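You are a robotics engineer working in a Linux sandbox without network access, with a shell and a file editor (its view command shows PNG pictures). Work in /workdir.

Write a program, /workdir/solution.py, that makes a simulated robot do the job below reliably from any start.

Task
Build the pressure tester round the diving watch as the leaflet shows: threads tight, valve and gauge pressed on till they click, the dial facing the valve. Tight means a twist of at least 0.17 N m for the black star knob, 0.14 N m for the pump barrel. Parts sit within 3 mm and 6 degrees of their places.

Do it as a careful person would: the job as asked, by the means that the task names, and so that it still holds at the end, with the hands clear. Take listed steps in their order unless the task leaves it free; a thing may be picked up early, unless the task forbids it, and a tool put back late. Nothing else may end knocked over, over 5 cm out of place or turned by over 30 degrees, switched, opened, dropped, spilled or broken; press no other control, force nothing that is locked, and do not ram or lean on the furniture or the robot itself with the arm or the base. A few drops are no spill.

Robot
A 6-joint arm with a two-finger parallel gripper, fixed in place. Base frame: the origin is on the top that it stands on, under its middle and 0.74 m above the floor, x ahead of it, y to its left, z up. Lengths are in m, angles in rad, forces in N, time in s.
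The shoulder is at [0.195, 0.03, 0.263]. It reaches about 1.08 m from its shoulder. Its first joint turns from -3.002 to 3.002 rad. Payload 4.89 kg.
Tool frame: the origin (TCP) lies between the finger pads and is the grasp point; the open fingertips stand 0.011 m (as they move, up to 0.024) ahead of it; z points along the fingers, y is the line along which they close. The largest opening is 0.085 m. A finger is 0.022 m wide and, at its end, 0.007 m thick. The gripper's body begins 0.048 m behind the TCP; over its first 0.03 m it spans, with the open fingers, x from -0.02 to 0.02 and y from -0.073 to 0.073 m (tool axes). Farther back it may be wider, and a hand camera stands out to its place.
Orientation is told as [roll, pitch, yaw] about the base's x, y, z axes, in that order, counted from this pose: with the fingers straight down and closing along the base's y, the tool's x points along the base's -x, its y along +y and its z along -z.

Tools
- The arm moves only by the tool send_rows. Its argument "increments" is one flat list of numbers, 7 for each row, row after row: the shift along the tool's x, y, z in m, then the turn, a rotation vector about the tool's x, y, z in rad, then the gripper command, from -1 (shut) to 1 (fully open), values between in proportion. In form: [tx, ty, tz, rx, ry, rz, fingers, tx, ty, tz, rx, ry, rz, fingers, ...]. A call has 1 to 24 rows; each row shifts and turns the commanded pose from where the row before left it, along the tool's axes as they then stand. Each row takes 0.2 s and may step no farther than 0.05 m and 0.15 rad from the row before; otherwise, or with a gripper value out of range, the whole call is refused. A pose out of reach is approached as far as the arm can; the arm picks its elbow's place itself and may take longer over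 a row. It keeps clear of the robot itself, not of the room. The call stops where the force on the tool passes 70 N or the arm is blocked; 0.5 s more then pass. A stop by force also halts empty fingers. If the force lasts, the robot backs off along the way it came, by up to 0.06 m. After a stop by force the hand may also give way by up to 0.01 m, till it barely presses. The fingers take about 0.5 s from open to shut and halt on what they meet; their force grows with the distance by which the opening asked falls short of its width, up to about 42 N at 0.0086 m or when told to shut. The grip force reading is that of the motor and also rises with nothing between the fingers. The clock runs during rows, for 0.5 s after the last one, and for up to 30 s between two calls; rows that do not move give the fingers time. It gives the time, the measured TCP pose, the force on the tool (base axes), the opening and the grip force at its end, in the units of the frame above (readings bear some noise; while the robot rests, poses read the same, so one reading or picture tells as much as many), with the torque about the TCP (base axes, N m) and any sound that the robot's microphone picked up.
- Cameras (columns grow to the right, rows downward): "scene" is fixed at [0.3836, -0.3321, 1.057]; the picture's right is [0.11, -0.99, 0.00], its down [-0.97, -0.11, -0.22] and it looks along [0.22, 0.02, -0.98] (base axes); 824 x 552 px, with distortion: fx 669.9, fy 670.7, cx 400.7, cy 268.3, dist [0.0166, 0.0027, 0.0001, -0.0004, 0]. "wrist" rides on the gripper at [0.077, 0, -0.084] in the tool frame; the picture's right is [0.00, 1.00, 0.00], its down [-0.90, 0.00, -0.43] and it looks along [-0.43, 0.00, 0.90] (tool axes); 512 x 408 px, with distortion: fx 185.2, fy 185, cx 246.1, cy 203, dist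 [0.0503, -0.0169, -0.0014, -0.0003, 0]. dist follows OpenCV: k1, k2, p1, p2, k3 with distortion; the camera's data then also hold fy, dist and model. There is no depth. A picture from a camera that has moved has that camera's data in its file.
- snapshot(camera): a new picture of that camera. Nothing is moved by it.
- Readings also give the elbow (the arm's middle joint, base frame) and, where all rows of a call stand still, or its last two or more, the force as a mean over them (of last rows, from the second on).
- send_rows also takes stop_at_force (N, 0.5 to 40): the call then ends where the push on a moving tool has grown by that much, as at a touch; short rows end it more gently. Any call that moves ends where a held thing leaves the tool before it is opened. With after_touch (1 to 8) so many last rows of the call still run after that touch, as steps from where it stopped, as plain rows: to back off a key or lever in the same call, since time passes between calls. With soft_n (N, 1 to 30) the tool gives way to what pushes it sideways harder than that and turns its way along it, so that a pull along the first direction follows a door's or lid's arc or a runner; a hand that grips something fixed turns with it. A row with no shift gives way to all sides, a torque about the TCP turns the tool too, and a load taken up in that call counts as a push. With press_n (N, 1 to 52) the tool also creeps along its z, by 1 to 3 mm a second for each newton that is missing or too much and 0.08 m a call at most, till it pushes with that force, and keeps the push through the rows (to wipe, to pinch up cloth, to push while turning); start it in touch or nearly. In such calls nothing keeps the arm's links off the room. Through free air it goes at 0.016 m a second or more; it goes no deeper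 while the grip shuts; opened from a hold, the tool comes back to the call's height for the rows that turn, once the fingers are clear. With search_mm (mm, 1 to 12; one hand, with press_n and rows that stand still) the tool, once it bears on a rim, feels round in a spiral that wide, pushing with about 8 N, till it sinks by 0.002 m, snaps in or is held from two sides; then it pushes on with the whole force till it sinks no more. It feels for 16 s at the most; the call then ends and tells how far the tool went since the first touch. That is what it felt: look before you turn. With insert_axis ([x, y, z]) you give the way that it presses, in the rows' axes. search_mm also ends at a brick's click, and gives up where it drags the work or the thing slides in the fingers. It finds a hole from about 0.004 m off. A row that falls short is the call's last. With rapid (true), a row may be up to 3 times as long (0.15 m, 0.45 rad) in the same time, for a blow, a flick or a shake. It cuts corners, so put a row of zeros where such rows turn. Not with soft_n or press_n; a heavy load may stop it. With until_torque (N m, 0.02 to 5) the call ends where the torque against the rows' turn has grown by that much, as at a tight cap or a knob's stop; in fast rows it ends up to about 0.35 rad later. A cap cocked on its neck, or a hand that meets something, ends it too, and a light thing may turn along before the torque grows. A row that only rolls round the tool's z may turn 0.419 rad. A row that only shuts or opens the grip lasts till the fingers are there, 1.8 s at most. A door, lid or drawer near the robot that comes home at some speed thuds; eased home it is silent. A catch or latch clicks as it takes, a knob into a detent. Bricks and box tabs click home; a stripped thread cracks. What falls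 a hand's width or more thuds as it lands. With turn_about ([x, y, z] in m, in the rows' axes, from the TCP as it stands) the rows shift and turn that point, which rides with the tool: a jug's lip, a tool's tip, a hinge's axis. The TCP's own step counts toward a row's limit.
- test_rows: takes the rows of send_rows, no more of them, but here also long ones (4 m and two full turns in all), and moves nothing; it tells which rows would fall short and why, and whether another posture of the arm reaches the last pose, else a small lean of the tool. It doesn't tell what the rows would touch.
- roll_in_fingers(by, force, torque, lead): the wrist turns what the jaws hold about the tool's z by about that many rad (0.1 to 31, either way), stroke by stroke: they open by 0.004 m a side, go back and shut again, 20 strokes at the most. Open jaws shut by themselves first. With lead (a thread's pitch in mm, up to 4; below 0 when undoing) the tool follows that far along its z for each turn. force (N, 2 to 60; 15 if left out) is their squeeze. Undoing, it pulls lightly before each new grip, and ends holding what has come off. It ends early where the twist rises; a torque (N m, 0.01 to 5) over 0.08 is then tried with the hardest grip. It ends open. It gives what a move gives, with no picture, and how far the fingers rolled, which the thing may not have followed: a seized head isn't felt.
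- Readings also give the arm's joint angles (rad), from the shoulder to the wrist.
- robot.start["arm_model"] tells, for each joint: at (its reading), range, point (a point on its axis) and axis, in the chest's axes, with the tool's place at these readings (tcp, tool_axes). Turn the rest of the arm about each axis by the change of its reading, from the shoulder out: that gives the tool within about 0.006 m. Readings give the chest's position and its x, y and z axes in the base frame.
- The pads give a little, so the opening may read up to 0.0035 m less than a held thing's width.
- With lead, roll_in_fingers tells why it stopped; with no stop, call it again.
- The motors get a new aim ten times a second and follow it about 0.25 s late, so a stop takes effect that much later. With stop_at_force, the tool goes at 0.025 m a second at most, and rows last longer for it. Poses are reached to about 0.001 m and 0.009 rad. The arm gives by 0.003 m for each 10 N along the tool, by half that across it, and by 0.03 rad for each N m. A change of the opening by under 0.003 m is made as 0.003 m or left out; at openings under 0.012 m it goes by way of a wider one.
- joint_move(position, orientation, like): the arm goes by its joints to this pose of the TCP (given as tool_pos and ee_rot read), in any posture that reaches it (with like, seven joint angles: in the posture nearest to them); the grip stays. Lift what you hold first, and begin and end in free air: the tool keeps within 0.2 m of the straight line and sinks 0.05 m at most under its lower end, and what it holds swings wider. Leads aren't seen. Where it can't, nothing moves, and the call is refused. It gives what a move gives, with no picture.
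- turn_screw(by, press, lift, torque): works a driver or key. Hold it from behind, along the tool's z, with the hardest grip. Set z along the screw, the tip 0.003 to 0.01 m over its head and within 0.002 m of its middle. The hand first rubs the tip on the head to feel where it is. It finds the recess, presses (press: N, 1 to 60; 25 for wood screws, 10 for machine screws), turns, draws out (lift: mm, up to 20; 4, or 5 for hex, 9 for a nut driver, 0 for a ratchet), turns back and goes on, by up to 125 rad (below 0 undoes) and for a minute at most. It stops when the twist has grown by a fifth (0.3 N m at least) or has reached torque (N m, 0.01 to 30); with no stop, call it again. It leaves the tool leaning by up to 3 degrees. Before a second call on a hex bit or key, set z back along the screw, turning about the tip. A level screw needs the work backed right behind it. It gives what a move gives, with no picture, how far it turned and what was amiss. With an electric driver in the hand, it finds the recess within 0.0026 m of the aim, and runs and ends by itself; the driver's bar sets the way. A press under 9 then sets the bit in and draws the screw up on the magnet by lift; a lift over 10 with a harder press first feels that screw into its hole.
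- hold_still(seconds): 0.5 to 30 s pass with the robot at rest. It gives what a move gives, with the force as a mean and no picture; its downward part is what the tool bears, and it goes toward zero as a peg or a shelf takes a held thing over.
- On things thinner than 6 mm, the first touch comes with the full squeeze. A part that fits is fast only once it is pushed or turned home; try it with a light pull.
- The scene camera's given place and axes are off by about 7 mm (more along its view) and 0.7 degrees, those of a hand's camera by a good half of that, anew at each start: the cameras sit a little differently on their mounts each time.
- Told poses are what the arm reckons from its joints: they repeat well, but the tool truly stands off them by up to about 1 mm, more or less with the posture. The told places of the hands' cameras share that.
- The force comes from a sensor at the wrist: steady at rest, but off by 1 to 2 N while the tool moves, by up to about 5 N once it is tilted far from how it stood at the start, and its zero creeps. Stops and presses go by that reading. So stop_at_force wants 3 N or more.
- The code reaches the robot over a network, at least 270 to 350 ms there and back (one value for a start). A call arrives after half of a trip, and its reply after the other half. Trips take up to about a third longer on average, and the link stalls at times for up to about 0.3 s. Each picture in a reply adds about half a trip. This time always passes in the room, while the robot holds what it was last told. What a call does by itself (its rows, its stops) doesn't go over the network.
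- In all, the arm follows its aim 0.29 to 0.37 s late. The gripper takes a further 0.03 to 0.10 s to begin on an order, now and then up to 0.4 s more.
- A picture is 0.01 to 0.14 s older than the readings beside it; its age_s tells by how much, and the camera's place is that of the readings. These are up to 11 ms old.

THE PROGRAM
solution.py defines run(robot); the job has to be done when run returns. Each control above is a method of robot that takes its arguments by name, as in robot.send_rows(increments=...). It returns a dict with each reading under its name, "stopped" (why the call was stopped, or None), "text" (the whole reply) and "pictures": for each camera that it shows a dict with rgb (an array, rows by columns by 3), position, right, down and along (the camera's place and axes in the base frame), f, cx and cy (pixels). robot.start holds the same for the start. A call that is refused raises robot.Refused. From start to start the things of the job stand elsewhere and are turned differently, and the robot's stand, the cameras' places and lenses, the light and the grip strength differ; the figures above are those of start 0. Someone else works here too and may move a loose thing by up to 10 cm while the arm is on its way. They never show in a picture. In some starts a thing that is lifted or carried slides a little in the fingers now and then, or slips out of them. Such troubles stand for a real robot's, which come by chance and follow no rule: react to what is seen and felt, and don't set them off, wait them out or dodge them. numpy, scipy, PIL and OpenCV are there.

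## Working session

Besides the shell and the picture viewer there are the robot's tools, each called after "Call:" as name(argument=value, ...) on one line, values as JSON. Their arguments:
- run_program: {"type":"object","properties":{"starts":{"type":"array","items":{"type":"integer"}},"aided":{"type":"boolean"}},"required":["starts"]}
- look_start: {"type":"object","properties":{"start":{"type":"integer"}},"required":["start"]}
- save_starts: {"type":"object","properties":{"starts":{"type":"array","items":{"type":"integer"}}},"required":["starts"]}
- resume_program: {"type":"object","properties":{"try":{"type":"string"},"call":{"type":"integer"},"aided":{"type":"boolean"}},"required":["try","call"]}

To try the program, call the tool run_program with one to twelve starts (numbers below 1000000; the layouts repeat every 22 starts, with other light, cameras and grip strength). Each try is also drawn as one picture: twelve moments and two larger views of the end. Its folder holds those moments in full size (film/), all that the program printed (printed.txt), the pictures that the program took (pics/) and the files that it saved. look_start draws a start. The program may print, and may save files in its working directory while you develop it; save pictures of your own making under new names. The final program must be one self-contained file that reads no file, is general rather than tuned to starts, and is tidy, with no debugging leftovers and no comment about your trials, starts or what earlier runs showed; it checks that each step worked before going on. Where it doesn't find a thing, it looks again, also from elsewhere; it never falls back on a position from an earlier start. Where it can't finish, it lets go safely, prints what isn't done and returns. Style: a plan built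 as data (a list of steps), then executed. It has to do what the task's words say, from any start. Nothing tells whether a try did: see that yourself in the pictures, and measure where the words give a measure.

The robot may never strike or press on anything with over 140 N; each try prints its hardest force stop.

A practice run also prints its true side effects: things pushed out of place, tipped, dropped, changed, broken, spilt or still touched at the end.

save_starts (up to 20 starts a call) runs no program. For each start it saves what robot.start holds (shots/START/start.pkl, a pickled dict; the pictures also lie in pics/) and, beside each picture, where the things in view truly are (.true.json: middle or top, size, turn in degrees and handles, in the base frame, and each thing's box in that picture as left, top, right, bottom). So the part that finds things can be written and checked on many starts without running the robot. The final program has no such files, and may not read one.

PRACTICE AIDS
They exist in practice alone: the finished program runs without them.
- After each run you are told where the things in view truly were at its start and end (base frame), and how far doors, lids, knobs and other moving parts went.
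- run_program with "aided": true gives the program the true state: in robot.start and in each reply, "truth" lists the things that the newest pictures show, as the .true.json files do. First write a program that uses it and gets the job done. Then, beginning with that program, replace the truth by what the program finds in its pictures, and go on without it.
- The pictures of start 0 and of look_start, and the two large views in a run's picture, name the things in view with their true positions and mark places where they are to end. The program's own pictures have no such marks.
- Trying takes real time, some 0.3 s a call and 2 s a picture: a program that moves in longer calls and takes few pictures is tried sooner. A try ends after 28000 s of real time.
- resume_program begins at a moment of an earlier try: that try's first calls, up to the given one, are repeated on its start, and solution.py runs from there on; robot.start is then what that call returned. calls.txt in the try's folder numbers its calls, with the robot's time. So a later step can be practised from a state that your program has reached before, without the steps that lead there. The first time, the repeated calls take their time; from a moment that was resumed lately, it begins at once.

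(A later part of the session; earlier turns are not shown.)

```bash
cd /workdir && cat src/45_search.py src/55_bench.py
```

```text
# ---------------------------------------------------------------- searching the pictures

class Volume:
    """A block of space in which each cell knows how well the pictures show it in each colour."""

    def __init__(self, views, origin, low, high, grain, masked=Solid()):
        self.views, self.grain = views, grain
        self.corner = origin @ shift(low)
        self.shape = tuple(np.ceil((np.array(high) - low) / grain).astype(int)[::-1] + 1)
        self.shades = [shade_index(view.image).astype(np.int32) for view in views]
        self.planes = [self.warps(view, masked) for view in views]
        self.known = {}

    def warps(self, view, masked):
        """For each level of cells: the map from cells to pixels, and how well the camera sees each cell."""
        to_camera = (inverse(view.pose) @ self.corner)[:3] * ([self.grain] * 3 + [1])
        to_pixels = np.array([[view.focal, 0, view.middle[0]], [0, view.focal, view.middle[1]], [0, 0, 1]]) @ to_camera
        depth = to_camera[2, 0] * np.arange(self.shape[2]) + to_camera[2, 1] * np.arange(self.shape[1])[:, None]
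        hidden = masked.cast(view.eye, view.rays(view.grid()))[1] != NOTHING
        depths, planes = np.where(ndimage.binary_dilation(hidden), 0, view.free_depths()), []
        for level in range(self.shape[0]):
            warp = np.stack([to_pixels[:, 0], to_pixels[:, 1], to_pixels[:, 2] * level + to_pixels[:, 3]], 1)
            free = self.warped(depths, np.diag([0.5, 0.5, 1]) @ warp)
            away = depth + warp[2, 2]
            planes.append((warp, np.where((away > 0.02) & (away < free), np.minimum(view.focal / away, 1500) ** 2 / 1e4, 0).astype(np.uint8)))
        return planes

    def warped(self, image, warp):
        return cv2.warpPerspective(image, warp, self.shape[:0:-1], flags=cv2.INTER_LINEAR | cv2.WARP_INVERSE_MAP)

    def places(self, colour):
        """The middles of the lowest level's cells that have a colour."""
        return apply(self.corner, np.argwhere(self.cells(colour)[:1] > 30)[:, ::-1] * self.grain)

    def cells(self, colour):
        if colour not in self.known:
            total, count = np.zeros((2,) + self.shape, np.float32)
            for shades, planes in zip(self.shades, self.planes):
                image = np.take(likeness_table()[:, colour], shades) / np.float32(100) - 1
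                for level, (warp, seen) in enumerate(planes):
                    total[level] += self.warped(image, warp) * seen
                    count[level] += seen
            self.known[colour] = np.round(100 * total / (count + 5)).astype(np.int8)
        return self.known[colour]


@lru_cache(None)
def patterns(kind):
    """For each way that a kind of thing may lie: its pose, and points on it and round it with colours and weights."""
    found, random = [], np.random.default_rng(0)
    for up in kind.ups:
        pose = swing(up, Z) @ shift(-kind.solid.middle)
        pose = shift(-Z * kind.solid.at(pose).bounds()[0][:, 2].min()) @ pose
        solid = kind.solid.at(pose)
        reach = np.abs(solid.bounds())[..., :2].max() + 2.5 * kind.grain
        grid = np.stack(np.meshgrid(*[np.linspace(-reach, reach, 48)] * 2, solid.middle[2:]), -1)[:, :, 0]
        points, colours = [], []
        for way in -tilts(Z, 25)[::-2]:
            depth, piece = solid.cast(grid - way, np.broadcast_to(way, grid.shape))
            hit = piece != NOTHING
            points.extend(grid[hit] + (depth[hit, None] - 1) * way)
            colours.extend(solid.colours[piece[hit]])
        gap, nearest = ndimage.distance_transform_edt(~hit, return_indices=True)
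        rim = np.abs(gap * 2 * reach / 47 - 1.6 * kind.grain) < 0.6 * kind.grain
        points, colours = np.array(points)[np.not_equal(colours, STEEL)], np.array(colours)[np.not_equal(colours, STEEL)]
        on, off = random.permutation(len(points))[:90], random.permutation(rim.sum())[:45]
        anchor = np.argmax([np.sum(colours[norm(points - point) < 1.5 * kind.grain] == colour) * np.mean(colours == colour)
                            for point, colour in zip(points[on], colours[on])])
        on[[0, anchor]] = on[[anchor, 0]]
        halo = (grid + Z * (1 - depth[tuple(nearest)])[..., None])[rim][off]
        weights = np.bincount(colours[on])[colours[on]] ** -0.35
        found.append((pose, np.vstack([points[on], halo]), np.append(colours[on], solid.colours[piece[tuple(nearest)]][rim][off]),
                      np.append(0.65 * weights / weights.sum(), np.full(len(off), -0.35 / len(off)))))
    return found


def matches(volume, kind, allowed, more_floors=()):
    """The rough poses in which a kind of thing suits the colours in a volume, and how well."""
    found, shape = [], np.array(volume.shape[::-1])
    for (pose, points, colours, weights), floor in itertools.product(patterns(kind), kind.floors + more_floors):
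        angles = round_about(1 if kind.folds != 1 and abs(pose[2, 2]) > 0.99 else kind.turns)
        pose, points = shift(Z * floor * MM) @ pose, points + Z * (floor * MM - volume.corner[2, 3])
        offsets = np.round(apply(turn(Z, angles), points) / volume.grain).astype(int)
        offsets[..., 2] = np.clip(offsets[..., 2], 0, shape[2] - 1)
        anchors = np.argwhere(volume.cells(colours[0])[offsets[0, 0, 2]] > 0)[:, ::-1]
        turned = np.repeat(np.arange(len(angles)), len(anchors))
        places = (anchors - offsets[:, :1, :2]).reshape(-1, 2)
        total = np.zeros(len(places))
        for number, (colour, weight) in enumerate(zip(colours, weights)):
            x, y = np.clip(places + offsets[turned, number, :2], 0, shape[:2] - 1).T
            total += volume.cells(colour)[offsets[0, number, 2], y, x] * (weight / 100)
            if number in (5, 15, 40):
                keep = total > (-0.25 if number < 40 else 0) * weights[:number + 1].sum()
                places, turned, total = places[keep], turned[keep], total[keep]
        best = np.argsort(-total)[:min(np.sum(total > 0), 3000)]
        table = volume.corner @ shift(-Z * volume.corner[2, 3])
        poses = table @ shift(np.pad(places[best] * volume.grain, ((0, 0), (0, 1)))) @ turn(Z, angles)[turned[best]] @ pose
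        keep = allowed(poses, floor) if allowed else slice(None)
        found.append((total[best][keep], poses[keep]))
    return [np.concatenate(column) for column in zip(*found)]


def likeliest(kind, totals, poses, count):
    """The best of the poses that differ from each other."""
    best = []
    while len(best) < count and len(totals):
        best.append(poses[totals.argmax()])
        keep = ~alike(kind, poses, best[-1])
        totals, poses = totals[keep], poses[keep]
    return best


def guesses(volume, kind, count, allowed=None):
    return likeliest(kind, *matches(volume, kind, allowed), count)


def centre(kind, poses):
    return spot(poses, kind.solid.middle)


def alike(kind, poses, pose, angle=35 * DEG):
    """Whether poses are much the same as a pose."""
    near = norm(centre(kind, poses) - centre(kind, pose)) < 8 * kind.solid.spacing
    near &= poses[..., :3, 2] @ pose[:3, 2] > np.cos(angle)
    return near & (poses[..., :3, 0] @ pose[:3, 0] > np.cos(angle)) if kind.folds == 1 else near


def best_views(views, point, count, radius=0.02):
    """The views that show the space round a point largest."""
    probes = point + radius * np.vstack([np.zeros(3), X, -X, Y, -Y])
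    merit = [view.sees(probes).mean() ** 2 * view.focal / norm(point - view.eye) for view in views]
    return [views[i] for i in np.argsort(merit)[::-1][:count] if merit[i] > 0]


def refine(views, kind, pose, others=Solid(), reaches=None):
    """A rough pose made exact, with its score."""
    known = spread_of((15, 15, 0.5), (0.1, 0.1, 8)) if kind.ups is UPRIGHT else LOOSE
    centred = kind.solid.centred
    reaches = reaches or (10, 7) * (kind is cylinder) + (5, 3, 2, 2)
    results = []
    for angle in (0, np.pi / kind.folds) if kind.folds > 1 else (0,):
        start = pose @ turn(Z, angle) @ shift(kind.solid.middle)
        fitted = fit(views, centred, start, reaches, known, others)
        results.append((score(views, centred, fitted, others) + kind.faintness, fitted @ shift(-kind.solid.middle)))
    return max(results, key=lambda result: result[0])
# ---------------------------------------------------------------- the bench and what lies on it
# The bench's frame stands at the middle of the leaflet's foot; its y points to the wall.

TABLE = block(MAT, (-2000, 2000), (-2000, 2000), (-50, 0))
LEAFLET_AND_PROP = union([LEAFLET, block(WHITE, (-211, 211), (0, 303), (-60, 0)).at(turn(X, 60 * DEG)),
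                          block(WHITE, (-211, 211), (90, 200), (0, 150))])
SURROUNDINGS = union([block(WHITE, (-2000, 2000), (205, 300), (0, 1500)),
                      block(WHITE, (470, 2000), (-10, 205), (0, 270)), block(WHITE, (-2000, -540), (-10, 205), (0, 270)),
                      block(WHITE, (600, 2000), (-570, 0), (0, 120))])
UNSEEN_ROOM = union([tube(WHITE, 3000, 0, 190, bore=200), tube(WHITE, 3000, 0, 265, bore=250)])
UNSEEN_PARTS = tube(WHITE, 3000, 0, ABOVE_ALL / MM)
WORK_AREA = (-0.5, -0.53, 0.002), (0.44, 0.13, 0.115)
BOARD_AREAS = {seal_board: (-0.224, -0.18), pump_board: (0.224, -0.18), knob_board: (0, -0.115), gear_board: (0.464, -0.18)}
PARTS = (ring, stand, watch, cylinder, lip_seal, lid, knob, knob, knob, valve, gauge, barrel, plunger)

GOOD, SURE = 0.45, 0.55
ON_THE_TABLE = spread_of((5, 5, 0.3), (0.05, 0.05, 2))
AS_RECKONED = spread_of(1, 0.3)
AS_SHIFTED = spread_of((5, 5, 1), (0.3, 0.3, 3))
AS_SEATED = spread_of(0.2, 0.15)


@dataclass(eq=False)
class Thing:
    """A thing on the bench, its pose None while unknown. Once it is built in, seat is its pose on the tester's base."""
    kind: Kind
    pose: np.ndarray = None
    seat: np.ndarray = None
    last_seen: np.ndarray = None
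    missed_at: list = field(default_factory=list)

    @property
    def solid(self):
        return self.kind.solid.at(self.pose)

    @property
    def centre(self):
        return centre(self.kind, self.pose)

    def lose(self):
        self.last_seen, self.pose, self.seat = self.centre, None, None


def best_of(results):
    return max(results, key=lambda result: result[0], default=(-1, None))


def solids_of(things):
    return union(thing.solid for thing in things if thing.pose is not None)


class Bench:
    """Where everything is, and the looking that finds it out."""

    def __init__(self, robot, arm):
        self.robot, self.arm = robot, arm
        self.camera = Camera()
        self.base, self.gears = Thing(base), Solid()
        self.boards = [Thing(kind) for kind in BOARD_AREAS]
        self.parts = [Thing(kind) for kind in PARTS]
        self.frame, self.room = None, Solid()
        self.held = None
        self.surveys = 0

    def solids(self, *without):
        return solids_of(thing for thing in [self.base] + self.boards + self.parts if thing not in without)

    def world(self, *without):
        return TABLE + self.room + self.gears + self.solids(*without)

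    def built(self):
        return [thing for thing in self.parts if thing.seat is not None]

    def loose(self):
        return [thing for thing in self.parts if thing.seat is None and thing is not self.held]

    def tester(self):
        return union([BASE] + [thing.kind.solid.at(thing.seat) for thing in self.built()])

    def deck(self):
        """The middle of the chamber's top, as far as that is built."""
        tester = self.tester()
        wide = ~tester.boxes & (tester.sizes[:, 0] > 0.016) & (tester.poses[:, 2, 2] > 0.9)
        return spot(self.base.pose, Z * tester[wide].bounds()[1][:, 2].max())

    def place_base(self, pose):
        self.base.pose = shift(pose[:3, 3] * (1, 1, 0)) @ turn(Z, heading(pose))
        for thing in self.built():
            thing.pose = self.base.pose @ thing.seat

    def build_in(self, thing, pose):
        thing.pose, thing.seat = pose, inverse(self.base.pose) @ pose

    def free_spots(self, thing, near):
        """Poses on bare mat or wood within easy reach, well away from each other, from all things and from the bench's edge."""
        grid = np.stack(np.meshgrid(np.arange(-0.4, 0.4, 0.01), np.arange(-0.45, -0.08, 0.01), [0]), -1).reshape(-1, 3)
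        points, world = apply(self.frame, grid), ROBOT_PLATE + self.room + self.gears + self.solids(thing)
        is_slab = world.boxes & (world.bounds()[1][:, 2] < 0.011)
        on_wood = (world[is_slab].distance(points * (1, 1, 0) + Z * 0.004, 0.01) < 0).reshape(-1, 80)
        to_step_edge = 0.01 * (ndimage.distance_transform_edt(on_wood) + ndimage.distance_transform_edt(~on_wood)).ravel()
        points[:, 2] = 0.008 * on_wood.ravel()
        room = np.minimum(world[~is_slab].distance(points + Z * 0.004, 0.12), 1.5 * to_step_edge)
        costs = (0.1 / np.maximum(room, 1e-3) + 20 * (norm(points - SHOULDER * X) - 0.55) ** 2 + norm(points - near)
                 + 8 * np.maximum(0, -0.3 - grid[:, 1]))
        spots = []
        for _ in range(4):
            spots.append(shift(points[np.argmin(costs)]))
            costs[norm(points - spots[-1][:3, 3]) < 0.08] = np.inf
        return spots

    def set_down(self, thing, pose):
        """A part's pose, with its lowest point drawn toward the ground if it is next to that."""
        points, world = apply(pose, thing.kind.solid.skin(3 * MM)), self.world(thing)
        gap = world[world.boxes].cast(points[points[:, 2].argmin()] + Z * 0.004, -Z[None])[0][0] - 0.004
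        return shift(-Z * 0.75 * gap) @ pose if abs(gap) < 0.0035 and thing.kind is not ring else pose

    # ------------------------------------------------------------ taking pictures

    def snapshot(self):
        picture = self.robot.snapshot(camera="wrist")["pictures"]["wrist"]
        view = View(picture, self.camera, opening=self.arm.opening, held=self.arm.held)
        view.tool = view.told @ inverse(CAMERA_MOUNT)
        self.arm.agree_with(view.tool)
        return view

    def views_of(self, point, radius, subject=None, unseen=Solid()):
        """Yields close views of the space round a point, from ever new sides."""
        arm, world, others = self.arm, self.world() + unseen, self.solids(subject)
        arm.open_wide(world)
        options = itertools.product(round_about(12), np.array([0, 20, -20, 40]) * DEG, (0.05, 0.08, 0.12, 0.17, 0.23))
        yaw, lean, away = np.array(list(options)).T
        poses = shift(point) @ turn(Z, yaw) @ turn(Y, lean) @ DOWN @ shift(np.outer(away + radius, (0.2, 0, -1)) - 0.025 * X)
        joints = joints_for(poses)
        usable = arm_room(joints, world) > 0.012
        usable[usable] = room_for(arm.points(), poses[usable], world, 0.03) > 0.018
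        poses, joints, eyes = poses[usable], joints[usable], (poses[usable] @ CAMERA_MOUNT)[:, :3, 3]
        probes = point + 0.7 * radius * np.vstack([Z, X, -X, Y, -Y])
        depth = others[others.colours != GLASS].cast(eyes[:, None], probes - eyes[:, None])[0]
        costs = 8 * away[usable] + 0.5 * np.abs(lean[usable]) + 2 * np.mean(depth < 1 - radius / norm(eyes - point)[:, None], 1)
        for _ in range(min(len(costs), 12)):
            best = np.argmin(costs + 0.15 * norm((joints - arm.joints) * (3, 3, 3, 1, 1, 0.7)))
            costs[best] = np.inf
            try:
                travel(arm, poses[best], world)
            except NoWay:
                continue
            yield self.snapshot()
            costs += 3 * np.maximum(0, 1 - angle_between(eyes - point, eyes[best] - point) / (50 * DEG))

    def look_at(self, point, count, radius, subject=None, unseen=Solid()):
        return list(itertools.islice(self.views_of(point, radius, subject, unseen), count))

    # ------------------------------------------------------------ the tester, the leaflet and the boards

    def spot_base(self):
        """The base's rough pose, from the fixed camera. If the arm hides it, the arm swings aside."""
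        for swing_by in (0, 0.5, -1):
            if swing_by:
                raised = self.arm.pose @ shift(-Z * max(0, 0.36 - self.arm.pose[2, 3]))
                travel(self.arm, turn(Z, swing_by) @ raised, TABLE + UNSEEN_PARTS)
            view = View(self.robot.snapshot(camera="scene")["pictures"]["scene"], Camera())
            hidden = arm_shape(self.arm.joints)
            volume = Volume([view], np.eye(4), (-0.3, -1.2, 0.002), (1.3, 1, 0.04), base.grain, hidden)
            quality, pose = best_of(refine([view], base, pose, hidden) for pose in guesses(volume, base, 4))
            if quality > GOOD:
                return pose
        raise Trouble("the tester's base was not found")

    def find_base(self, reach):
        """Finds the base within reach of its supposed place, and corrects the hand camera's mount on it."""
        point, height = self.base.centre, self.tester().bounds()[1][:, 2].max() / MM
        unseen = UNSEEN_PARTS + tube(WHITE, reach / MM + 100, 0, height).at(shift(point * (1, 1, 0)))
        views = self.look_at(spot(self.base.pose, Z * 0.06), 5, 0.05, self.base, unseen)
        volume = Volume(views, shift(point * (1, 1, 0)), (-0.3, -0.3, 0.002), (0.3, 0.3, 0.04), base.grain)
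        poses = guesses(volume, base, 4) + [self.base.pose]
        quality, pose = best_of(refine(views, base, pose, reaches=(10, 8, 6, 4, 3)) for pose in poses)
        self.calibrate(views, pose)
        if score(views, self.tester(), self.base.pose) < GOOD:
            raise Trouble("the tester's base was not found")
        return views

    def calibrate(self, views, pose):
        for reaches in ((8, 6, 4, 3), (3, 2, 2)):
            pose = fit(views, self.tester(), pose, reaches, ON_THE_TABLE, camera=self.camera)
        self.place_base(pose)

    def find_leaflet(self, views):
        """Says whether the leaflet is found. It stands behind the base, on the side of the wooden boards, and faces it."""
        middle = self.base.pose[:3, 3]
        volume = Volume(views, shift(middle), (-0.7, -0.7, 0.006), (0.7, 0.7, 0.1), leaflet.grain)
        wood = volume.places(WOOD) - middle
        behind = unit(wood[norm(wood) < 0.3].sum(0))

        def faces_base(poses, _):
            x, y, _ = spot(inverse(poses), middle).T
            return (np.abs(x) < 0.15) & (np.abs(y + 0.26) < 0.13) & (poses[:, :3, 1] @ behind > 0.1)

        poses = [pose @ shift(X * x) for pose in guesses(volume, leaflet, 2, faces_base) for x in (-0.05, 0, 0.05)]
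        quality, pose = best_of(refine(views, leaflet, pose, reaches=(12, 8, 5, 3, 2)) for pose in poses)
        self.leaflet_quality = quality
        if quality > 0.4:
            self.frame, self.room = pose, (LEAFLET_AND_PROP + SURROUNDINGS).at(pose)
        return quality > 0.4

    def find_boards(self, views):
        volume = Volume(views, self.frame, (-0.58, -0.55, 0.008), (0.68, 0.09, 0.008), 0.008)
        for board in self.boards:
            def in_its_area(poses, _):
                local = inverse(self.frame) @ poses
                return (norm(local[:, :2, 3] - BOARD_AREAS[board.kind]) < 0.14) & (local[:, 0, 0] > 0.6)

            poses = guesses(volume, board.kind, 4, in_its_area)
            quality, pose = best_of(refine(views, board.kind, pose, reaches=(8, 5, 3, 2)) for pose in poses)
            board.pose, board.quality = pose, quality
            if board.kind is gear_board:
                self.gears = GEARS.at(self.frame @ shift(BOARD_AREAS[gear_board] + (0,)) if pose is None else pose)

    def get_bearings(self):
        """Finds the base, the leaflet and with it the bench's frame, and then all the rest."""
        self.place_base(self.spot_base())
        self.room = UNSEEN_ROOM.at(self.base.pose)
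        views = self.find_base(0.04)
        for _ in range(3):
            if self.find_leaflet(views):
                return self.survey(views)
            views += self.look_at(spot(self.base.pose, Z * 0.1), 4, 0.15)
        raise Trouble("the leaflet was not found")

    def sight(self, host, view):
        """Renews the tester's place from a picture, and returns the pose in which that shows one of its parts."""
        tester, around = self.tester(), self.solids(self.base, *self.built())
        poses = [fit([view], tester, self.base.pose, reaches, known, around)
                 for reaches, known in (((4, 3, 2, 2), AS_RECKONED), ((10, 7, 5, 3, 2, 2), AS_SHIFTED))]
        quality, pose = best_of((edge_score([view], tester, pose, around) + bonus, pose) for pose, bonus in zip(poses, (0, -0.05)))
        self.sight_quality = quality
        if quality < 0.25:
            raise Moved("the tester is not where it was")
        self.place_base(pose)
        if host is self.base:
            return pose
        others = self.solids(host).at(pose @ inverse(self.base.pose))
        return fit([view], host.kind.solid, pose @ host.seat, (2, 2), AS_SEATED, others)

    # ------------------------------------------------------------ the loose parts

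    def survey(self, views=()):
        """Looks over the whole bench, from other places each time, and finds the boards and the loose parts."""
        views, offset = list(views), 0.04 * np.sin(2 * self.surveys)
        self.surveys += 1
        columns = [[(x + offset, y + offset / 2, 0) for y in (-0.39, -0.22, -0.06)[::(-1) ** number]]
                   for number, x in enumerate(np.linspace(-0.35, 0.33, 5))]
        for point in apply(self.frame, np.concatenate(columns)):
            views += self.look_at(point, 1, 0.09, unseen=UNSEEN_PARTS)
        self.calibrate(views, self.base.pose)
        self.find_leaflet(views)
        self.find_boards(views)
        for thing in self.loose():
            thing.pose = None
        doubts = self.find_parts(views)
        for thing in self.loose():
            for point in doubts.get(thing.kind, [])[:3]:
                if thing.pose is None:
                    closer = self.look_at(point, 2, 0.09, unseen=UNSEEN_PARTS)
                    quality, pose = self.search(closer + best_views(views, point, 2), thing, point, 0.025)
                    thing.pose = pose if quality > GOOD else None
        return views

    def is_vacant(self, kind, pose):
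        taken = solids_of([self.base] + self.parts)
        return np.mean(taken.distance(apply(pose, kind.solid.skin(8 * MM)), 0.005) < 0.001) < 0.3

    def candidates(self, volume, kind, count, taken, wanted, decks=()):
        """Rough poses for a part whose centre lies where it is wanted: the likeliest of all, and of the upright ones."""
        def is_possible(poses, floor):
            centres = centre(kind, poses)
            on_plate = BASE[:1].at(self.base.pose).distance(centres * (1, 1, 0) + Z * 0.01, 0.01) < 0
            on_floor = norm((centres - self.deck())[:, :2]) < 0.06 if floor in decks else on_plate == (floor == PLATE_TOP)
            return wanted(centres) & on_floor & (taken.distance(centres, 0.01) > 0.001)

        totals, poses = matches(volume, kind, is_possible, decks)
        is_upright = poses[:, 2, 2] > 0.9
        return likeliest(kind, totals, poses, count) + likeliest(kind, totals[is_upright], poses[is_upright], 2)

    def find_parts(self, views):
        """Finds loose parts, the plainest first. Returns the likeliest places of those that stay in doubt."""
        tried, doubts = {kind: [] for kind in PARTS}, {}
        for least, plate in ((0.65, 1), (SURE, 1), (SURE, 1), (0.5, 0)):
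            masked = LEAFLET.at(self.frame) + self.gears + solids_of(self.parts) + self.base.solid[1 - plate:]
            volume, others, results = Volume(views, self.frame, *WORK_AREA, 4 * MM, masked), self.solids(), []
            for kind in dict.fromkeys(thing.kind for thing in self.loose() if thing.pose is None):
                barred = np.array([point for quality, point in tried[kind] if quality < 0.4]).reshape(-1, 3)
                missed = [point for thing in self.parts if thing.kind is kind for point in thing.missed_at]

                def is_new(centres):
                    return np.all(norm((centres[:, None] - barred)[..., :2]) > 0.006, 1)

                sort = kind if plate else kind.tumbled
                for pose in self.candidates(volume, sort, 4 * PARTS.count(kind), masked + self.base.solid, is_new):
                    quality, exact = refine(best_views(views, centre(kind, pose), 4), kind, pose, others)
                    quality -= 0.1 * sum(norm(point - centre(kind, exact)) < 0.02 for point in missed)
                    tried[kind].append((quality, centre(kind, pose)))
                    results.append((quality, kind, exact))
            for quality, kind, pose in sorted(results, key=lambda result: -result[0]):
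                thing = next((thing for thing in self.loose() if thing.kind is kind and thing.pose is None), None)
                if thing and quality > least and self.is_vacant(kind, pose):
                    thing.pose, thing.quality = pose, quality
        for kind, places in tried.items():
            for _, point in sorted(places, key=lambda place: -place[0]):
                known = doubts.setdefault(kind, []) + [thing.centre for thing in self.parts if thing.pose is not None]
                if all(norm((point - other)[:2]) > 0.02 for other in known):
                    doubts[kind].append(point)
        return doubts

    def search(self, views, thing, point, reach, is_tumbled=False):
        """The best score and pose for a part within reach of a point. It may lie on top of the chamber."""
        kind, others, deck = thing.kind, self.solids(thing), self.deck()
        decks = (deck[2] / MM,) * bool(norm((point - deck)[:2]) < reach + 0.06)
        half, top = reach + kind.solid.centred.extent + 0.015, 2 * kind.solid.centred.extent + 0.025 + sum(decks) * MM
        volume = Volume(views, shift(point * (1, 1, 0)), (-half, -half, 0.001), (half, half, top), 0.75 * kind.grain)
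        poses = self.candidates(volume, kind.tumbled if is_tumbled else kind, 12 if is_tumbled else 6, others,
                                lambda centres: norm((centres - point)[:, :2]) < reach, decks)
        poses += [thing.pose] * (thing.pose is not None)
        return best_of(refine(best_views(views, centre(kind, pose), 4), kind, pose, others) for pose in poses)

    def look_round(self, thing):
        """Looks for a part that has fallen or been moved, round the place where it was last seen."""
        point, thing.last_seen = thing.last_seen * (1, 1, 0), None
        views = self.look_at(point + Z * 0.02, 4, 0.1, thing, UNSEEN_PARTS)
        if norm((point - self.deck())[:2]) < 0.12:
            views += self.look_at(self.deck(), 2, 0.06, thing, UNSEEN_PARTS)
            self.calibrate(views, self.base.pose)
        quality, pose = self.search(views, thing, point, 0.13, True)
        thing.quality = quality
        if quality > 0.5 and self.is_vacant(thing.kind, pose):
            thing.pose = pose

    def locate(self, thing):
        """Takes a close look at a loose part, and returns the views. If it is gone, it is looked for near and far."""
        for attempt in range(4):
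            if thing.pose is None and thing.last_seen is not None:
                self.look_round(thing)
            if thing.pose is None:
                self.survey()
            if thing.pose is not None:
                point, views = thing.centre, []
                for view in self.views_of(point, thing.kind.solid.centred.extent / 2, thing):
                    views.append(view)
                    if len(views) == 3 or len(views) == 1 and self.search(views, thing, point, 0.03)[0] < 0.3:
                        break
                quality, pose = self.search(views, thing, point, 0.03)
                if quality < SURE and len(views) == 3:
                    quality, pose = best_of([(quality, pose), self.search(views, thing, point, 0.03, True)])
                thing.quality = quality
                if quality > GOOD:
                    thing.pose = self.set_down(thing, pose)
                    return views
                thing.missed_at.append(point)
                thing.pose, thing.last_seen = None, None if attempt else point
        raise Trouble(f"the {thing.kind.name} was not found")
```

```bash
cd /workdir && cat src/50_grips.py src/60_handling.py
```

```text
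# ---------------------------------------------------------------- grips

APPROACH = 0.05
LEANS = np.arange(-172.5, 181, 7.5) * DEG
LEAST_GAP = 0.7 * MM


@dataclass(eq=False)
class Hold:
    """A place where the pads may pinch a part: the ends of the line between them and the width there, in mm.

    The fingers shut across the part's axis, at one of the azimuths, unless that is skewed about the part's y.
    """
    start: tuple
    end: tuple
    width: float
    azimuths: tuple = tuple(range(0, 360, 15))
    most_slant: float = 90
    squeeze: float = 9
    cost: float = 0
    skew: float = 0


@dataclass(eq=False)
class Grip:
    """The tool's pose in a part's frame, and the turns about the part's axis that give the same grip."""
    hold: Hold
    pose: np.ndarray
    turns: np.ndarray
    lean: float
    cost: float

    @property
    def width(self):
        return self.hold.width * MM

    @property
    def is_square(self):
        """Whether the tool's axis is that of the part, so that a roll of the wrist screws it."""
        return abs(self.lean) < DEG and norm(self.pose[:2, 3]) < MM


def end_to_end(length):
    return Hold((0, -2, length / 2), (0, 2, length / 2), length, tuple(range(90, 450, 15)), most_slant=1, cost=1.5, skew=90)


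def by_a_lug(angle):
    start, end = ((radius * np.cos(angle), radius * np.sin(angle), 4.5) for radius in (36, ROD_CIRCLE))
    return Hold(start, end, 20.2, (angle / DEG, angle / DEG + 180), cost=1)


# A part is built in by its first hold; the others serve to turn it over or to bring it out into the open.
HOLDS = {
    ring: [Hold((0, 26.3, 1.6), (0, 26.3, 3.4), 7.4, most_slant=46)],
    stand: [Hold((0, 0, 33), (0, 0, 38.3), 36.2), Hold((0, 0, 13), (0, 0, 32), 12, cost=0.5), end_to_end(38.3)],
    watch: [Hold((0, 0, 3.5), (0, 0, 8), 40, (90, 270)), Hold((0, -1.6, 4), (0, -1.6, 9), 36.8, (0, 180), cost=1)],
    cylinder: [Hold((0, 0, 62), (0, 0, 80), 59.2, squeeze=5), Hold((0, 0, 25), (0, 0, 55), 59.2, squeeze=5, cost=0.5)],
    lip_seal: [Hold((0, 23.2, 6.5), (0, 23.2, 12), 13.3, most_slant=46), Hold((0, 23.2, 5.8), (0, 23.2, 10), 13.3, most_slant=53, cost=1),
               Hold((0, 0, 5.8), (0, 0, 11), 59.8, squeeze=10, cost=1.5)],
    lid: [Hold((0, 0, 9), (0, 0, 25), 24)] + [by_a_lug(angle) for angle in ROD_ANGLES],
    knob: [Hold((0, 0, 6), (0, 0, 16.2), 24.5, tuple(range(0, 360, 30))), end_to_end(16.2)],
    valve: [Hold((0, 0, 14), (0, 0, 24.5), 13.6), Hold((0, 0, 2), (0, 0, 12), 11.6, cost=1), end_to_end(24.5)],
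    gauge: [Hold((0, -9, 43.9), (0, 9, 43.9), 49.8, (90, 270), cost=abs(skew) / 100, skew=skew) for skew in (0, 25, -25, 45, -45)]
    + [Hold((0, 0, 2), (0, 0, 16), 15.6, (90, 270), cost=1), Hold((0, 0, 38), (0, 0, 52), 18.5, (0, 180), cost=1)],
    barrel: [Hold((0, 0, 77.7), (0, 0, 92), 25.4), Hold((0, 0, 30), (0, 0, 62), 21.8, cost=0.1), Hold((0, 0, 1), (0, 0, 13), 23.4, cost=1)],
    plunger: [Hold((0, 0, 75.8), (0, 0, 87), 27.8), Hold((0, 0, 35), (0, 0, 58), 5.8, cost=1), Hold((0, 0, 1), (0, 0, 12), 15, cost=1.5)],
}


@lru_cache(None)
def grips_of(kind):
    """All grips in which the pads cover enough of a hold."""
    found = []
    for hold in HOLDS[kind]:
        ends, tip = np.array([hold.start, hold.end]) * MM, fingertip(hold.width * MM)
        turns, length = turn(Z, np.array(hold.azimuths) * DEG), norm(ends[1] - ends[0])
        sides = shift(ends.mean(0)) @ turn(Y, hold.skew * DEG) @ turns
        line, wanted = apply(inverse(sides[0]), np.linspace(*ends, 12)), min(length, 0.014)
        leans = LEANS[np.abs(np.sin(LEANS)) <= np.sin(hold.most_slant * DEG) + 1e-6]
        for lean, side, depth in itertools.product(leans, (0, -3, 3, -6, 6, -8.5, 8.5), (-2, 0, 1.4, 2.5, 4.5, 7, 10, 14)):
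            pose = turn(Y, lean) @ DOWN @ shift((side * MM, 0, depth * MM - tip))
            x, _, z = apply(inverse(pose), line).T
            inset = np.minimum(11 * MM - np.abs(x), tip - z)
            covered = np.mean(inset > 0) * length
            if covered > 0.6 * wanted and inset.max() > 2 * MM:
                cost = hold.cost + max(0, 1 - covered / wanted) + 0.03 * abs(side) + 0.6 * max(0, 1 - inset.max() / 0.008)
                if kind.folds == 1:
                    found += [Grip(hold, turned @ pose, np.eye(4)[None], lean, cost) for turned in sides]
                else:
                    found.append(Grip(hold, sides[0] @ pose, turns, lean, cost))
    return found


def openings(grip):
    """Openings with which the fingers may come and go, the roomiest first."""
    return [min(grip.width + gap, WIDEST) for gap in (0.016, 0.007)]


def tilt_cost(poses):
    tilt = angle_between(poses[..., :3, 2], -Z)
    return np.where(tilt < 64 * DEG, 0.5 * tilt ** 2, np.inf)


def stance_cost(poses, world):
    """How awkward tool poses are for the arm, together with the ways to them; infinite where it cannot take them."""
    cost = tilt_cost(poses)
    for way in (poses, shift(Z * 0.08) @ poses, poses @ shift(-Z * APPROACH)):
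        joints = joints_for(way)
        room = arm_room(joints, world)
        cramped = np.maximum(0, 0.45 - np.minimum(joints - JOINT_LOW, JOINT_HIGH - joints)).sum(1)
        cost = np.where(room > 0.008, cost + 10 * (0.03 - room) + cramped, np.inf)
    return cost


def gap_cost(grip, pose, way_in, world):
    """How tight it is for the hand to come to a pose along a direction and shut, and the best opening for that."""
    lowest = apply(pose, hand_points(grip.width, True))[:, 2].min()
    is_floor = (world.bounds()[1][:, 2] < lowest + 0.001) & world.boxes
    under = room_for(hand_points(grip.width, True), pose, world[is_floor], 0.003)[0]
    beside = room_for(hand_points(grip.width, True), pose, world[~is_floor], 0.006)[0]
    if min(under, beside) < LEAST_GAP:
        return np.inf, None
    way = shift(-np.outer((0, 0.005, 0.012, 0.025, 0.04, 0.06), way_in)) @ pose
    gaps = [min(room_for(hand_points(opening, True), way, world[~is_floor], beside).min(), (opening - grip.width) / 1.5)
            for opening in openings(grip)]
    if max(gaps) < LEAST_GAP:
        return np.inf, None
    return 2 * MM / max(gaps) - 1 / 3 + 0.5 * MM / under - 1 / 6, openings(grip)[int(np.argmax(gaps))]


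@dataclass
class Move:
    """How to take a part and where to put it down: the tool's pose on the part, and the openings at both ends."""
    grip: Grip
    on_part: np.ndarray
    opening: float
    goal: np.ndarray
    release: float
    cost: float


def plan_move(kind, pose, goals, world, grips, goal_costs=0):
    """The best way to take a part from its pose to one of the goals, or None."""
    options = [(grip, turned @ grip.pose) for grip in grips for turned in grip.turns]
    at_end = {grip: (tilt_cost(goals @ grip.pose) + goal_costs).min() for grip in grips}
    poses = pose @ np.array([on_part for _, on_part in options])
    bounds = np.array([grip.cost + at_end[grip] for grip, _ in options])
    usable = np.flatnonzero(np.isfinite(bounds + tilt_cost(poses)))
    tips = np.array([(0.011, options[i][0].width / 2 + 0.004, fingertip(options[i][0].width)) for i in usable]).reshape(-1, 1, 3)
    corners = apply(poses[usable], tips * [(1, 1, 1), (1, -1, 1), (-1, 1, 1), (-1, -1, 1)])
    usable = usable[world.distance(corners, 0.003).min(1) > LEAST_GAP]
    bounds[usable] += stance_cost(poses[usable], world)

    @lru_cache(None)
    def best_end(grip):
        best, tools = (np.inf, None, None), goals @ grip.pose
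        if room_for(hand_points(grip.width + 0.006, True), grip.pose, kind.solid, 0.01)[0] > 0.3 * MM:
            costs = stance_cost(tools, world) + goal_costs
            for i in np.argsort(costs)[:30]:
                if costs[i] + 0.03 < best[0]:
                    tight, opening = gap_cost(grip, tools[i], -Z, world)
                    best = min(best, (costs[i] + tight, tools[i], opening), key=lambda end: end[0])
        return best

    best, move, hopeless = np.inf, None, set()
    for tried, i in enumerate(usable[np.argsort(bounds[usable])]):
        grip, on_part = options[i]
        if bounds[i] + 0.002 * tried * (move is not None) >= best or tried > 3000:
            break
        if grip in hopeless:
            continue
        cost, opening = gap_cost(grip, poses[i], poses[i, :3, 2], world)
        cost += bounds[i] - at_end[grip]
        if cost + at_end[grip] < best:
            end_cost, tool, release = best_end(grip)
            if cost + end_cost < best:
                best = cost + end_cost
                move = Move(grip, on_part, opening, tool @ inverse(on_part), release, best)
            elif tool is None:
                hopeless.add(grip)
    return move


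def resting(kind, up):
    """The pose in which a part rests on the origin with a direction up. The ring may be let go a little higher."""
    pose = swing(np.array(up), Z) @ shift(-kind.solid.middle)
    return shift(Z * ((kind is ring) * 0.003 - kind.solid.at(pose).bounds()[0][:, 2].min())) @ pose


def tilted(kind, degrees):
    """The poses in which a part rests on the origin with its axis tilted by an angle, each turned all round."""
    sides = {gauge: (90, 270), watch: (0, 90, 180, 270), lid: (30, 90, 150, 210, 270, 330)}.get(kind, (0, 180))
    ups = (turn(Z, np.array(sides[:len(sides) if degrees % 180 else 1]) * DEG) @ turn(Y, degrees * DEG))[:, :3, 2]
    return np.concatenate([turn(Z, round_about(12)) @ resting(kind, up) for up in ups])


def plan_detour(kind, pose, spots, world, finish):
    """A move to a free spot, after which the part is nearer to its goal than now. finish plans the last move."""
    def to_spot(tilts_there, onward=None):
        for degrees, place in itertools.product(tilts_there, spots):
            goals = place @ tilted(kind, degrees)
            move = plan_move(kind, pose, goals, world, grips_of(kind))
            if move and onward:
                moves = [onward(goal) for goal in (goals if degrees or kind.folds == 1 else goals[:1])]
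                move = plan_move(kind, pose, goals, world, grips_of(kind), [later.cost if later else np.inf for later in moves])
            if move:
                return move
        return None

    def stand_up(start):
        return plan_move(kind, start, spots[0] @ tilted(kind, 0), world, grips_of(kind))

    if kind in (ring, watch, lip_seal, lid):
        return to_spot([0], finish) or to_spot([30, 45, 60, 68, 75, 180])
    return (to_spot([90, 0] if kind is gauge else [0, 90], finish) or to_spot([90, 70, 110], stand_up)
            or to_spot([90, 70, 110, 180]))
# ---------------------------------------------------------------- taking, carrying and putting down

AS_GRIPPED = spread_of(0.1, 0.15)
TOUCH = 5
HELD_SQUARE = (knob, valve, barrel)


def sliding(way, sight):
    """What is known of a part's place between the pads, if it may have slid along a way that the camera can tell."""
    slide = np.append(5 * MM * (1 - (unit(way) @ unit(sight)) ** 2) * unit(way), np.zeros(3))
    return np.linalg.inv(np.linalg.inv(spread_of(0.35, (2, 6, 2))) + np.outer(slide, slide))


class Hand:
    """Handles the parts, and knows how the held one sits in the fingers."""

    def __init__(self, arm, bench):
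        self.arm, self.bench = arm, bench
        self.move = self.gripped = self.in_hand = None

    def tool_for(self, pose):
        return pose @ inverse(self.in_hand)

    def fetch(self, thing, views, goals):
        """Takes a part so that it can go to one of the goals. If need be, it is first put down another way up."""
        bench, kind = self.bench, thing.kind
        grips = [grip for grip in grips_of(kind) if grip.hold is HOLDS[kind][0] and (grip.is_square or kind not in HELD_SQUARE)]

        def finish(pose):
            return plan_move(kind, pose, bench.base.pose @ goals, world, grips)

        for _ in range(5):
            world = bench.world(thing)
            move = finish(thing.pose)
            if move:
                return self.take(thing, move, views)
            move = plan_detour(kind, thing.pose, bench.free_spots(thing, thing.centre), world, finish)
            if not move:
                break
            self.take(thing, move, views)
            self.put_down(move.goal)
            views = bench.locate(thing)
        thing.missed_at.append(thing.centre)
        thing.lose()
        raise Trouble(f"no grip on the {kind.name} was found")

    def take(self, thing, move, views):
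        arm, bench, kind = self.arm, self.bench, thing.kind
        arm.grip(move.opening)
        travel(arm, thing.pose @ move.on_part @ shift(-Z * APPROACH), bench.world())
        view, others = bench.snapshot(), bench.solids(thing)
        self.last_look = score([view], kind.solid, thing.pose, others)
        if self.last_look < 0.6 * GOOD:
            raise Trouble(f"the {kind.name} has been moved")
        pose = bench.set_down(thing, refine(views + [view], kind, thing.pose, others, (2, 2))[1])
        thing.pose = pose if kind.folds == 1 else shift(centre(kind, pose) - thing.centre) @ thing.pose
        self.reach_for(thing.pose @ move.on_part, move, bench.world(thing))
        arm.grip(move.grip.width - move.grip.hold.squeeze * MM)
        if not -0.006 < arm.opening - move.grip.width < 0.003 or arm.grip_force < 3:
            arm.grip(move.opening)
            self.back_off(-arm.pose[:3, 2])
            raise Trouble(f"the fingers did not shut on the {kind.name} as they should")
        self.move, self.gripped = move, inverse(move.on_part)
        self.in_hand, start = self.gripped, arm.pose
        bench.held, thing.pose = thing, None
        arm.carry(kind.solid, self.gripped)
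        if arm.line(shift(Z * 0.012) @ start, 0.004, stop_at_force=8):
            arm.line(start)
            self.let_go()
            raise Trouble(f"the {kind.name} is stuck")
        arm.line(shift(Z * 0.05) @ start, 0.01)
        arm.tare()
        self.look(np.cross(arm.pose[:3, 1], Z))

    def reach_for(self, grasp, move, world):
        """Brings the open fingers round a part. Where they end next to the ground, they feel for it."""
        arm = self.arm
        arm.line(grasp @ shift(-Z * 0.02))
        arm.settle(grasp @ shift(-Z * 0.02))
        if arm.line(grasp @ shift(-Z * 0.003), stop_at_force=TOUCH):
            arm.line(grasp @ shift(-Z * APPROACH))
            raise Trouble("the fingers met something on their way to a part")
        advance = fingertip(move.grip.width) - fingertip(move.opening)
        is_low = room_for(hand_points(move.grip.width, True), shift(-Z * 0.0015) @ grasp, world, 0.003)[0] < 0
        if arm.line(grasp @ shift(Z * is_low * (advance + 0.003)), MM, stop_at_force=3):
            arm.line(arm.pose @ shift(-Z * (advance + 0.0005)))
        elif is_low:
            arm.line(grasp)

    def look(self, way=Z):
        """A picture, from which the held part's place in the fingers is renewed. If it slides, that is along the way."""
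        solid, hold = self.bench.held.kind.solid, self.move.grip.hold
        self.arm.carry()
        view = self.bench.snapshot()
        pinch = shift(spot(inverse(self.move.grip.pose), np.add(hold.start, hold.end) * MM / 2))
        held, start = solid.at(inverse(pinch) @ self.gripped), view.tool @ pinch
        slid = sliding(way @ start[:3, :3] * (1, 0, 1), spot(inverse(start), view.eye))
        poses = [fit([view], held, start, (2, 2), AS_GRIPPED), fit([view], held, start, (6, 4, 3, 2, 2), slid)]
        self.quality = scores = [score([view], held, pose) for pose in poses]
        has_slid = scores[1] > max(scores[0] + 0.05, 0.3)
        self.in_hand = inverse(view.tool) @ poses[int(has_slid)] @ inverse(pinch) @ self.gripped
        if has_slid:
            self.gripped = self.in_hand
        self.arm.carry(solid, self.in_hand)
        view.held = self.arm.held
        return view

    def put_down(self, goal):
        arm = self.arm
        travel(arm, shift(Z * 0.03) @ self.tool_for(goal), self.bench.world())
        self.look()
        tool = self.tool_for(goal)
        arm.line(shift(Z * 0.004) @ tool)
        arm.settle(shift(Z * 0.004) @ tool)
        arm.tare()
        arm.line(shift(-Z * 0.005) @ tool, MM, stop_at_force=3)
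        self.let_go(-arm.pose[:3, 2])

    def put_aside(self):
        """Puts the held part down on the mat, the way up that it is held."""
        bench, arm, thing = self.bench, self.arm, self.bench.held
        self.back_off()
        rest = resting(thing.kind, (arm.pose @ self.in_hand)[2, :3])
        goals = np.concatenate([spot @ turn(Z, round_about(24)) @ rest for spot in bench.free_spots(thing, arm.pose[:3, 3])])
        self.put_down(goals[np.argmin(stance_cost(self.tool_for(goals), bench.world()))])

    def bring(self, host, seat, entry):
        """Carries the part to just above where it meets a host, and returns the tool's pose for its seat there."""
        arm, bench = self.arm, self.bench
        heights = np.arange(entry + 0.01, 0.25, 0.01)
        above = shift(np.outer(heights, Z)) @ self.tool_for(host.pose @ seat)
        tight = room_for(arm.points(), above, bench.world(), ROOMY) < ROOMY
        if norm((arm.pose - above[0])[:2, 3]) > 0.005 or norm(to_step(inverse(arm.pose) @ above[0])[3:]) > 5 * DEG:
            travel(arm, above[np.flatnonzero(tight).max(initial=-1) + 1], bench.world())
        for height in (entry + 0.004, entry + 0.002):
            pose = bench.sight(host, self.look()) @ seat
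            tool = self.tool_for(pose)
            arm.line(shift(Z * (arm.pose[2, 3] - tool[2, 3])) @ tool)
            if arm.line(shift(Z * height) @ tool, stop_at_force=2 * TOUCH):
                raise Trouble(f"the {bench.held.kind.name} met something on its way down")
        arm.settle(shift(Z * height) @ tool)
        arm.tare()
        return tool

    def forget(self):
        """Counts the held part as let go where it is now, and returns it."""
        thing, self.bench.held = self.bench.held, None
        thing.pose = self.arm.pose @ self.in_hand
        self.arm.carry()
        return thing

    def let_go(self, way_out=Z):
        arm = self.arm
        if norm(arm.load) > 3:
            arm.line(arm.pose)
        self.forget()
        arm.grip(self.move.release, arm.steps_to(shift(way_out * 0.008) @ arm.pose, 0.004))
        self.back_off(way_out)

    def back_off(self, way_out=Z):
        """Draws the hand out into free air. Fingers that pinch something which they are not to carry open first."""
        arm = self.arm
        if not self.bench.held and arm.opening > arm.asked + 0.002:
            arm.grip(arm.opening + 0.007)
        poses = shift(np.outer(np.arange(0.02, 0.17, 0.01), way_out)) @ arm.pose
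        arm.line(poses[np.argmax(room_for(arm.points(), poses, self.bench.world(), ROOMY))], 0.015)

    def poise(self, poses, opening, *without):
        """Brings the empty hand straight down to just above the roomiest of some poses, and returns that one."""
        arm, world = self.arm, self.bench.world()
        gaps = room_for(hand_points(opening, True), shift(Z * 0.004) @ poses, self.bench.world(*without), 0.006)
        costs = stance_cost(poses, world) + 2 * MM / np.maximum(gaps, 1e-5)
        if costs.min() > 20:
            raise NoWay("no room for the hand")
        pose = poses[np.argmin(costs)]
        arm.grip(opening)
        ways = shift(np.outer(np.arange(0.02, 0.16, 0.01), Z)) @ pose
        travel(arm, ways[np.argmax(room_for(hand_points(opening), ways, world, ROOMY))], world)
        arm.line(shift(Z * 0.02) @ pose)
        arm.settle(shift(Z * 0.02) @ pose)
        arm.tare()
        return pose
```

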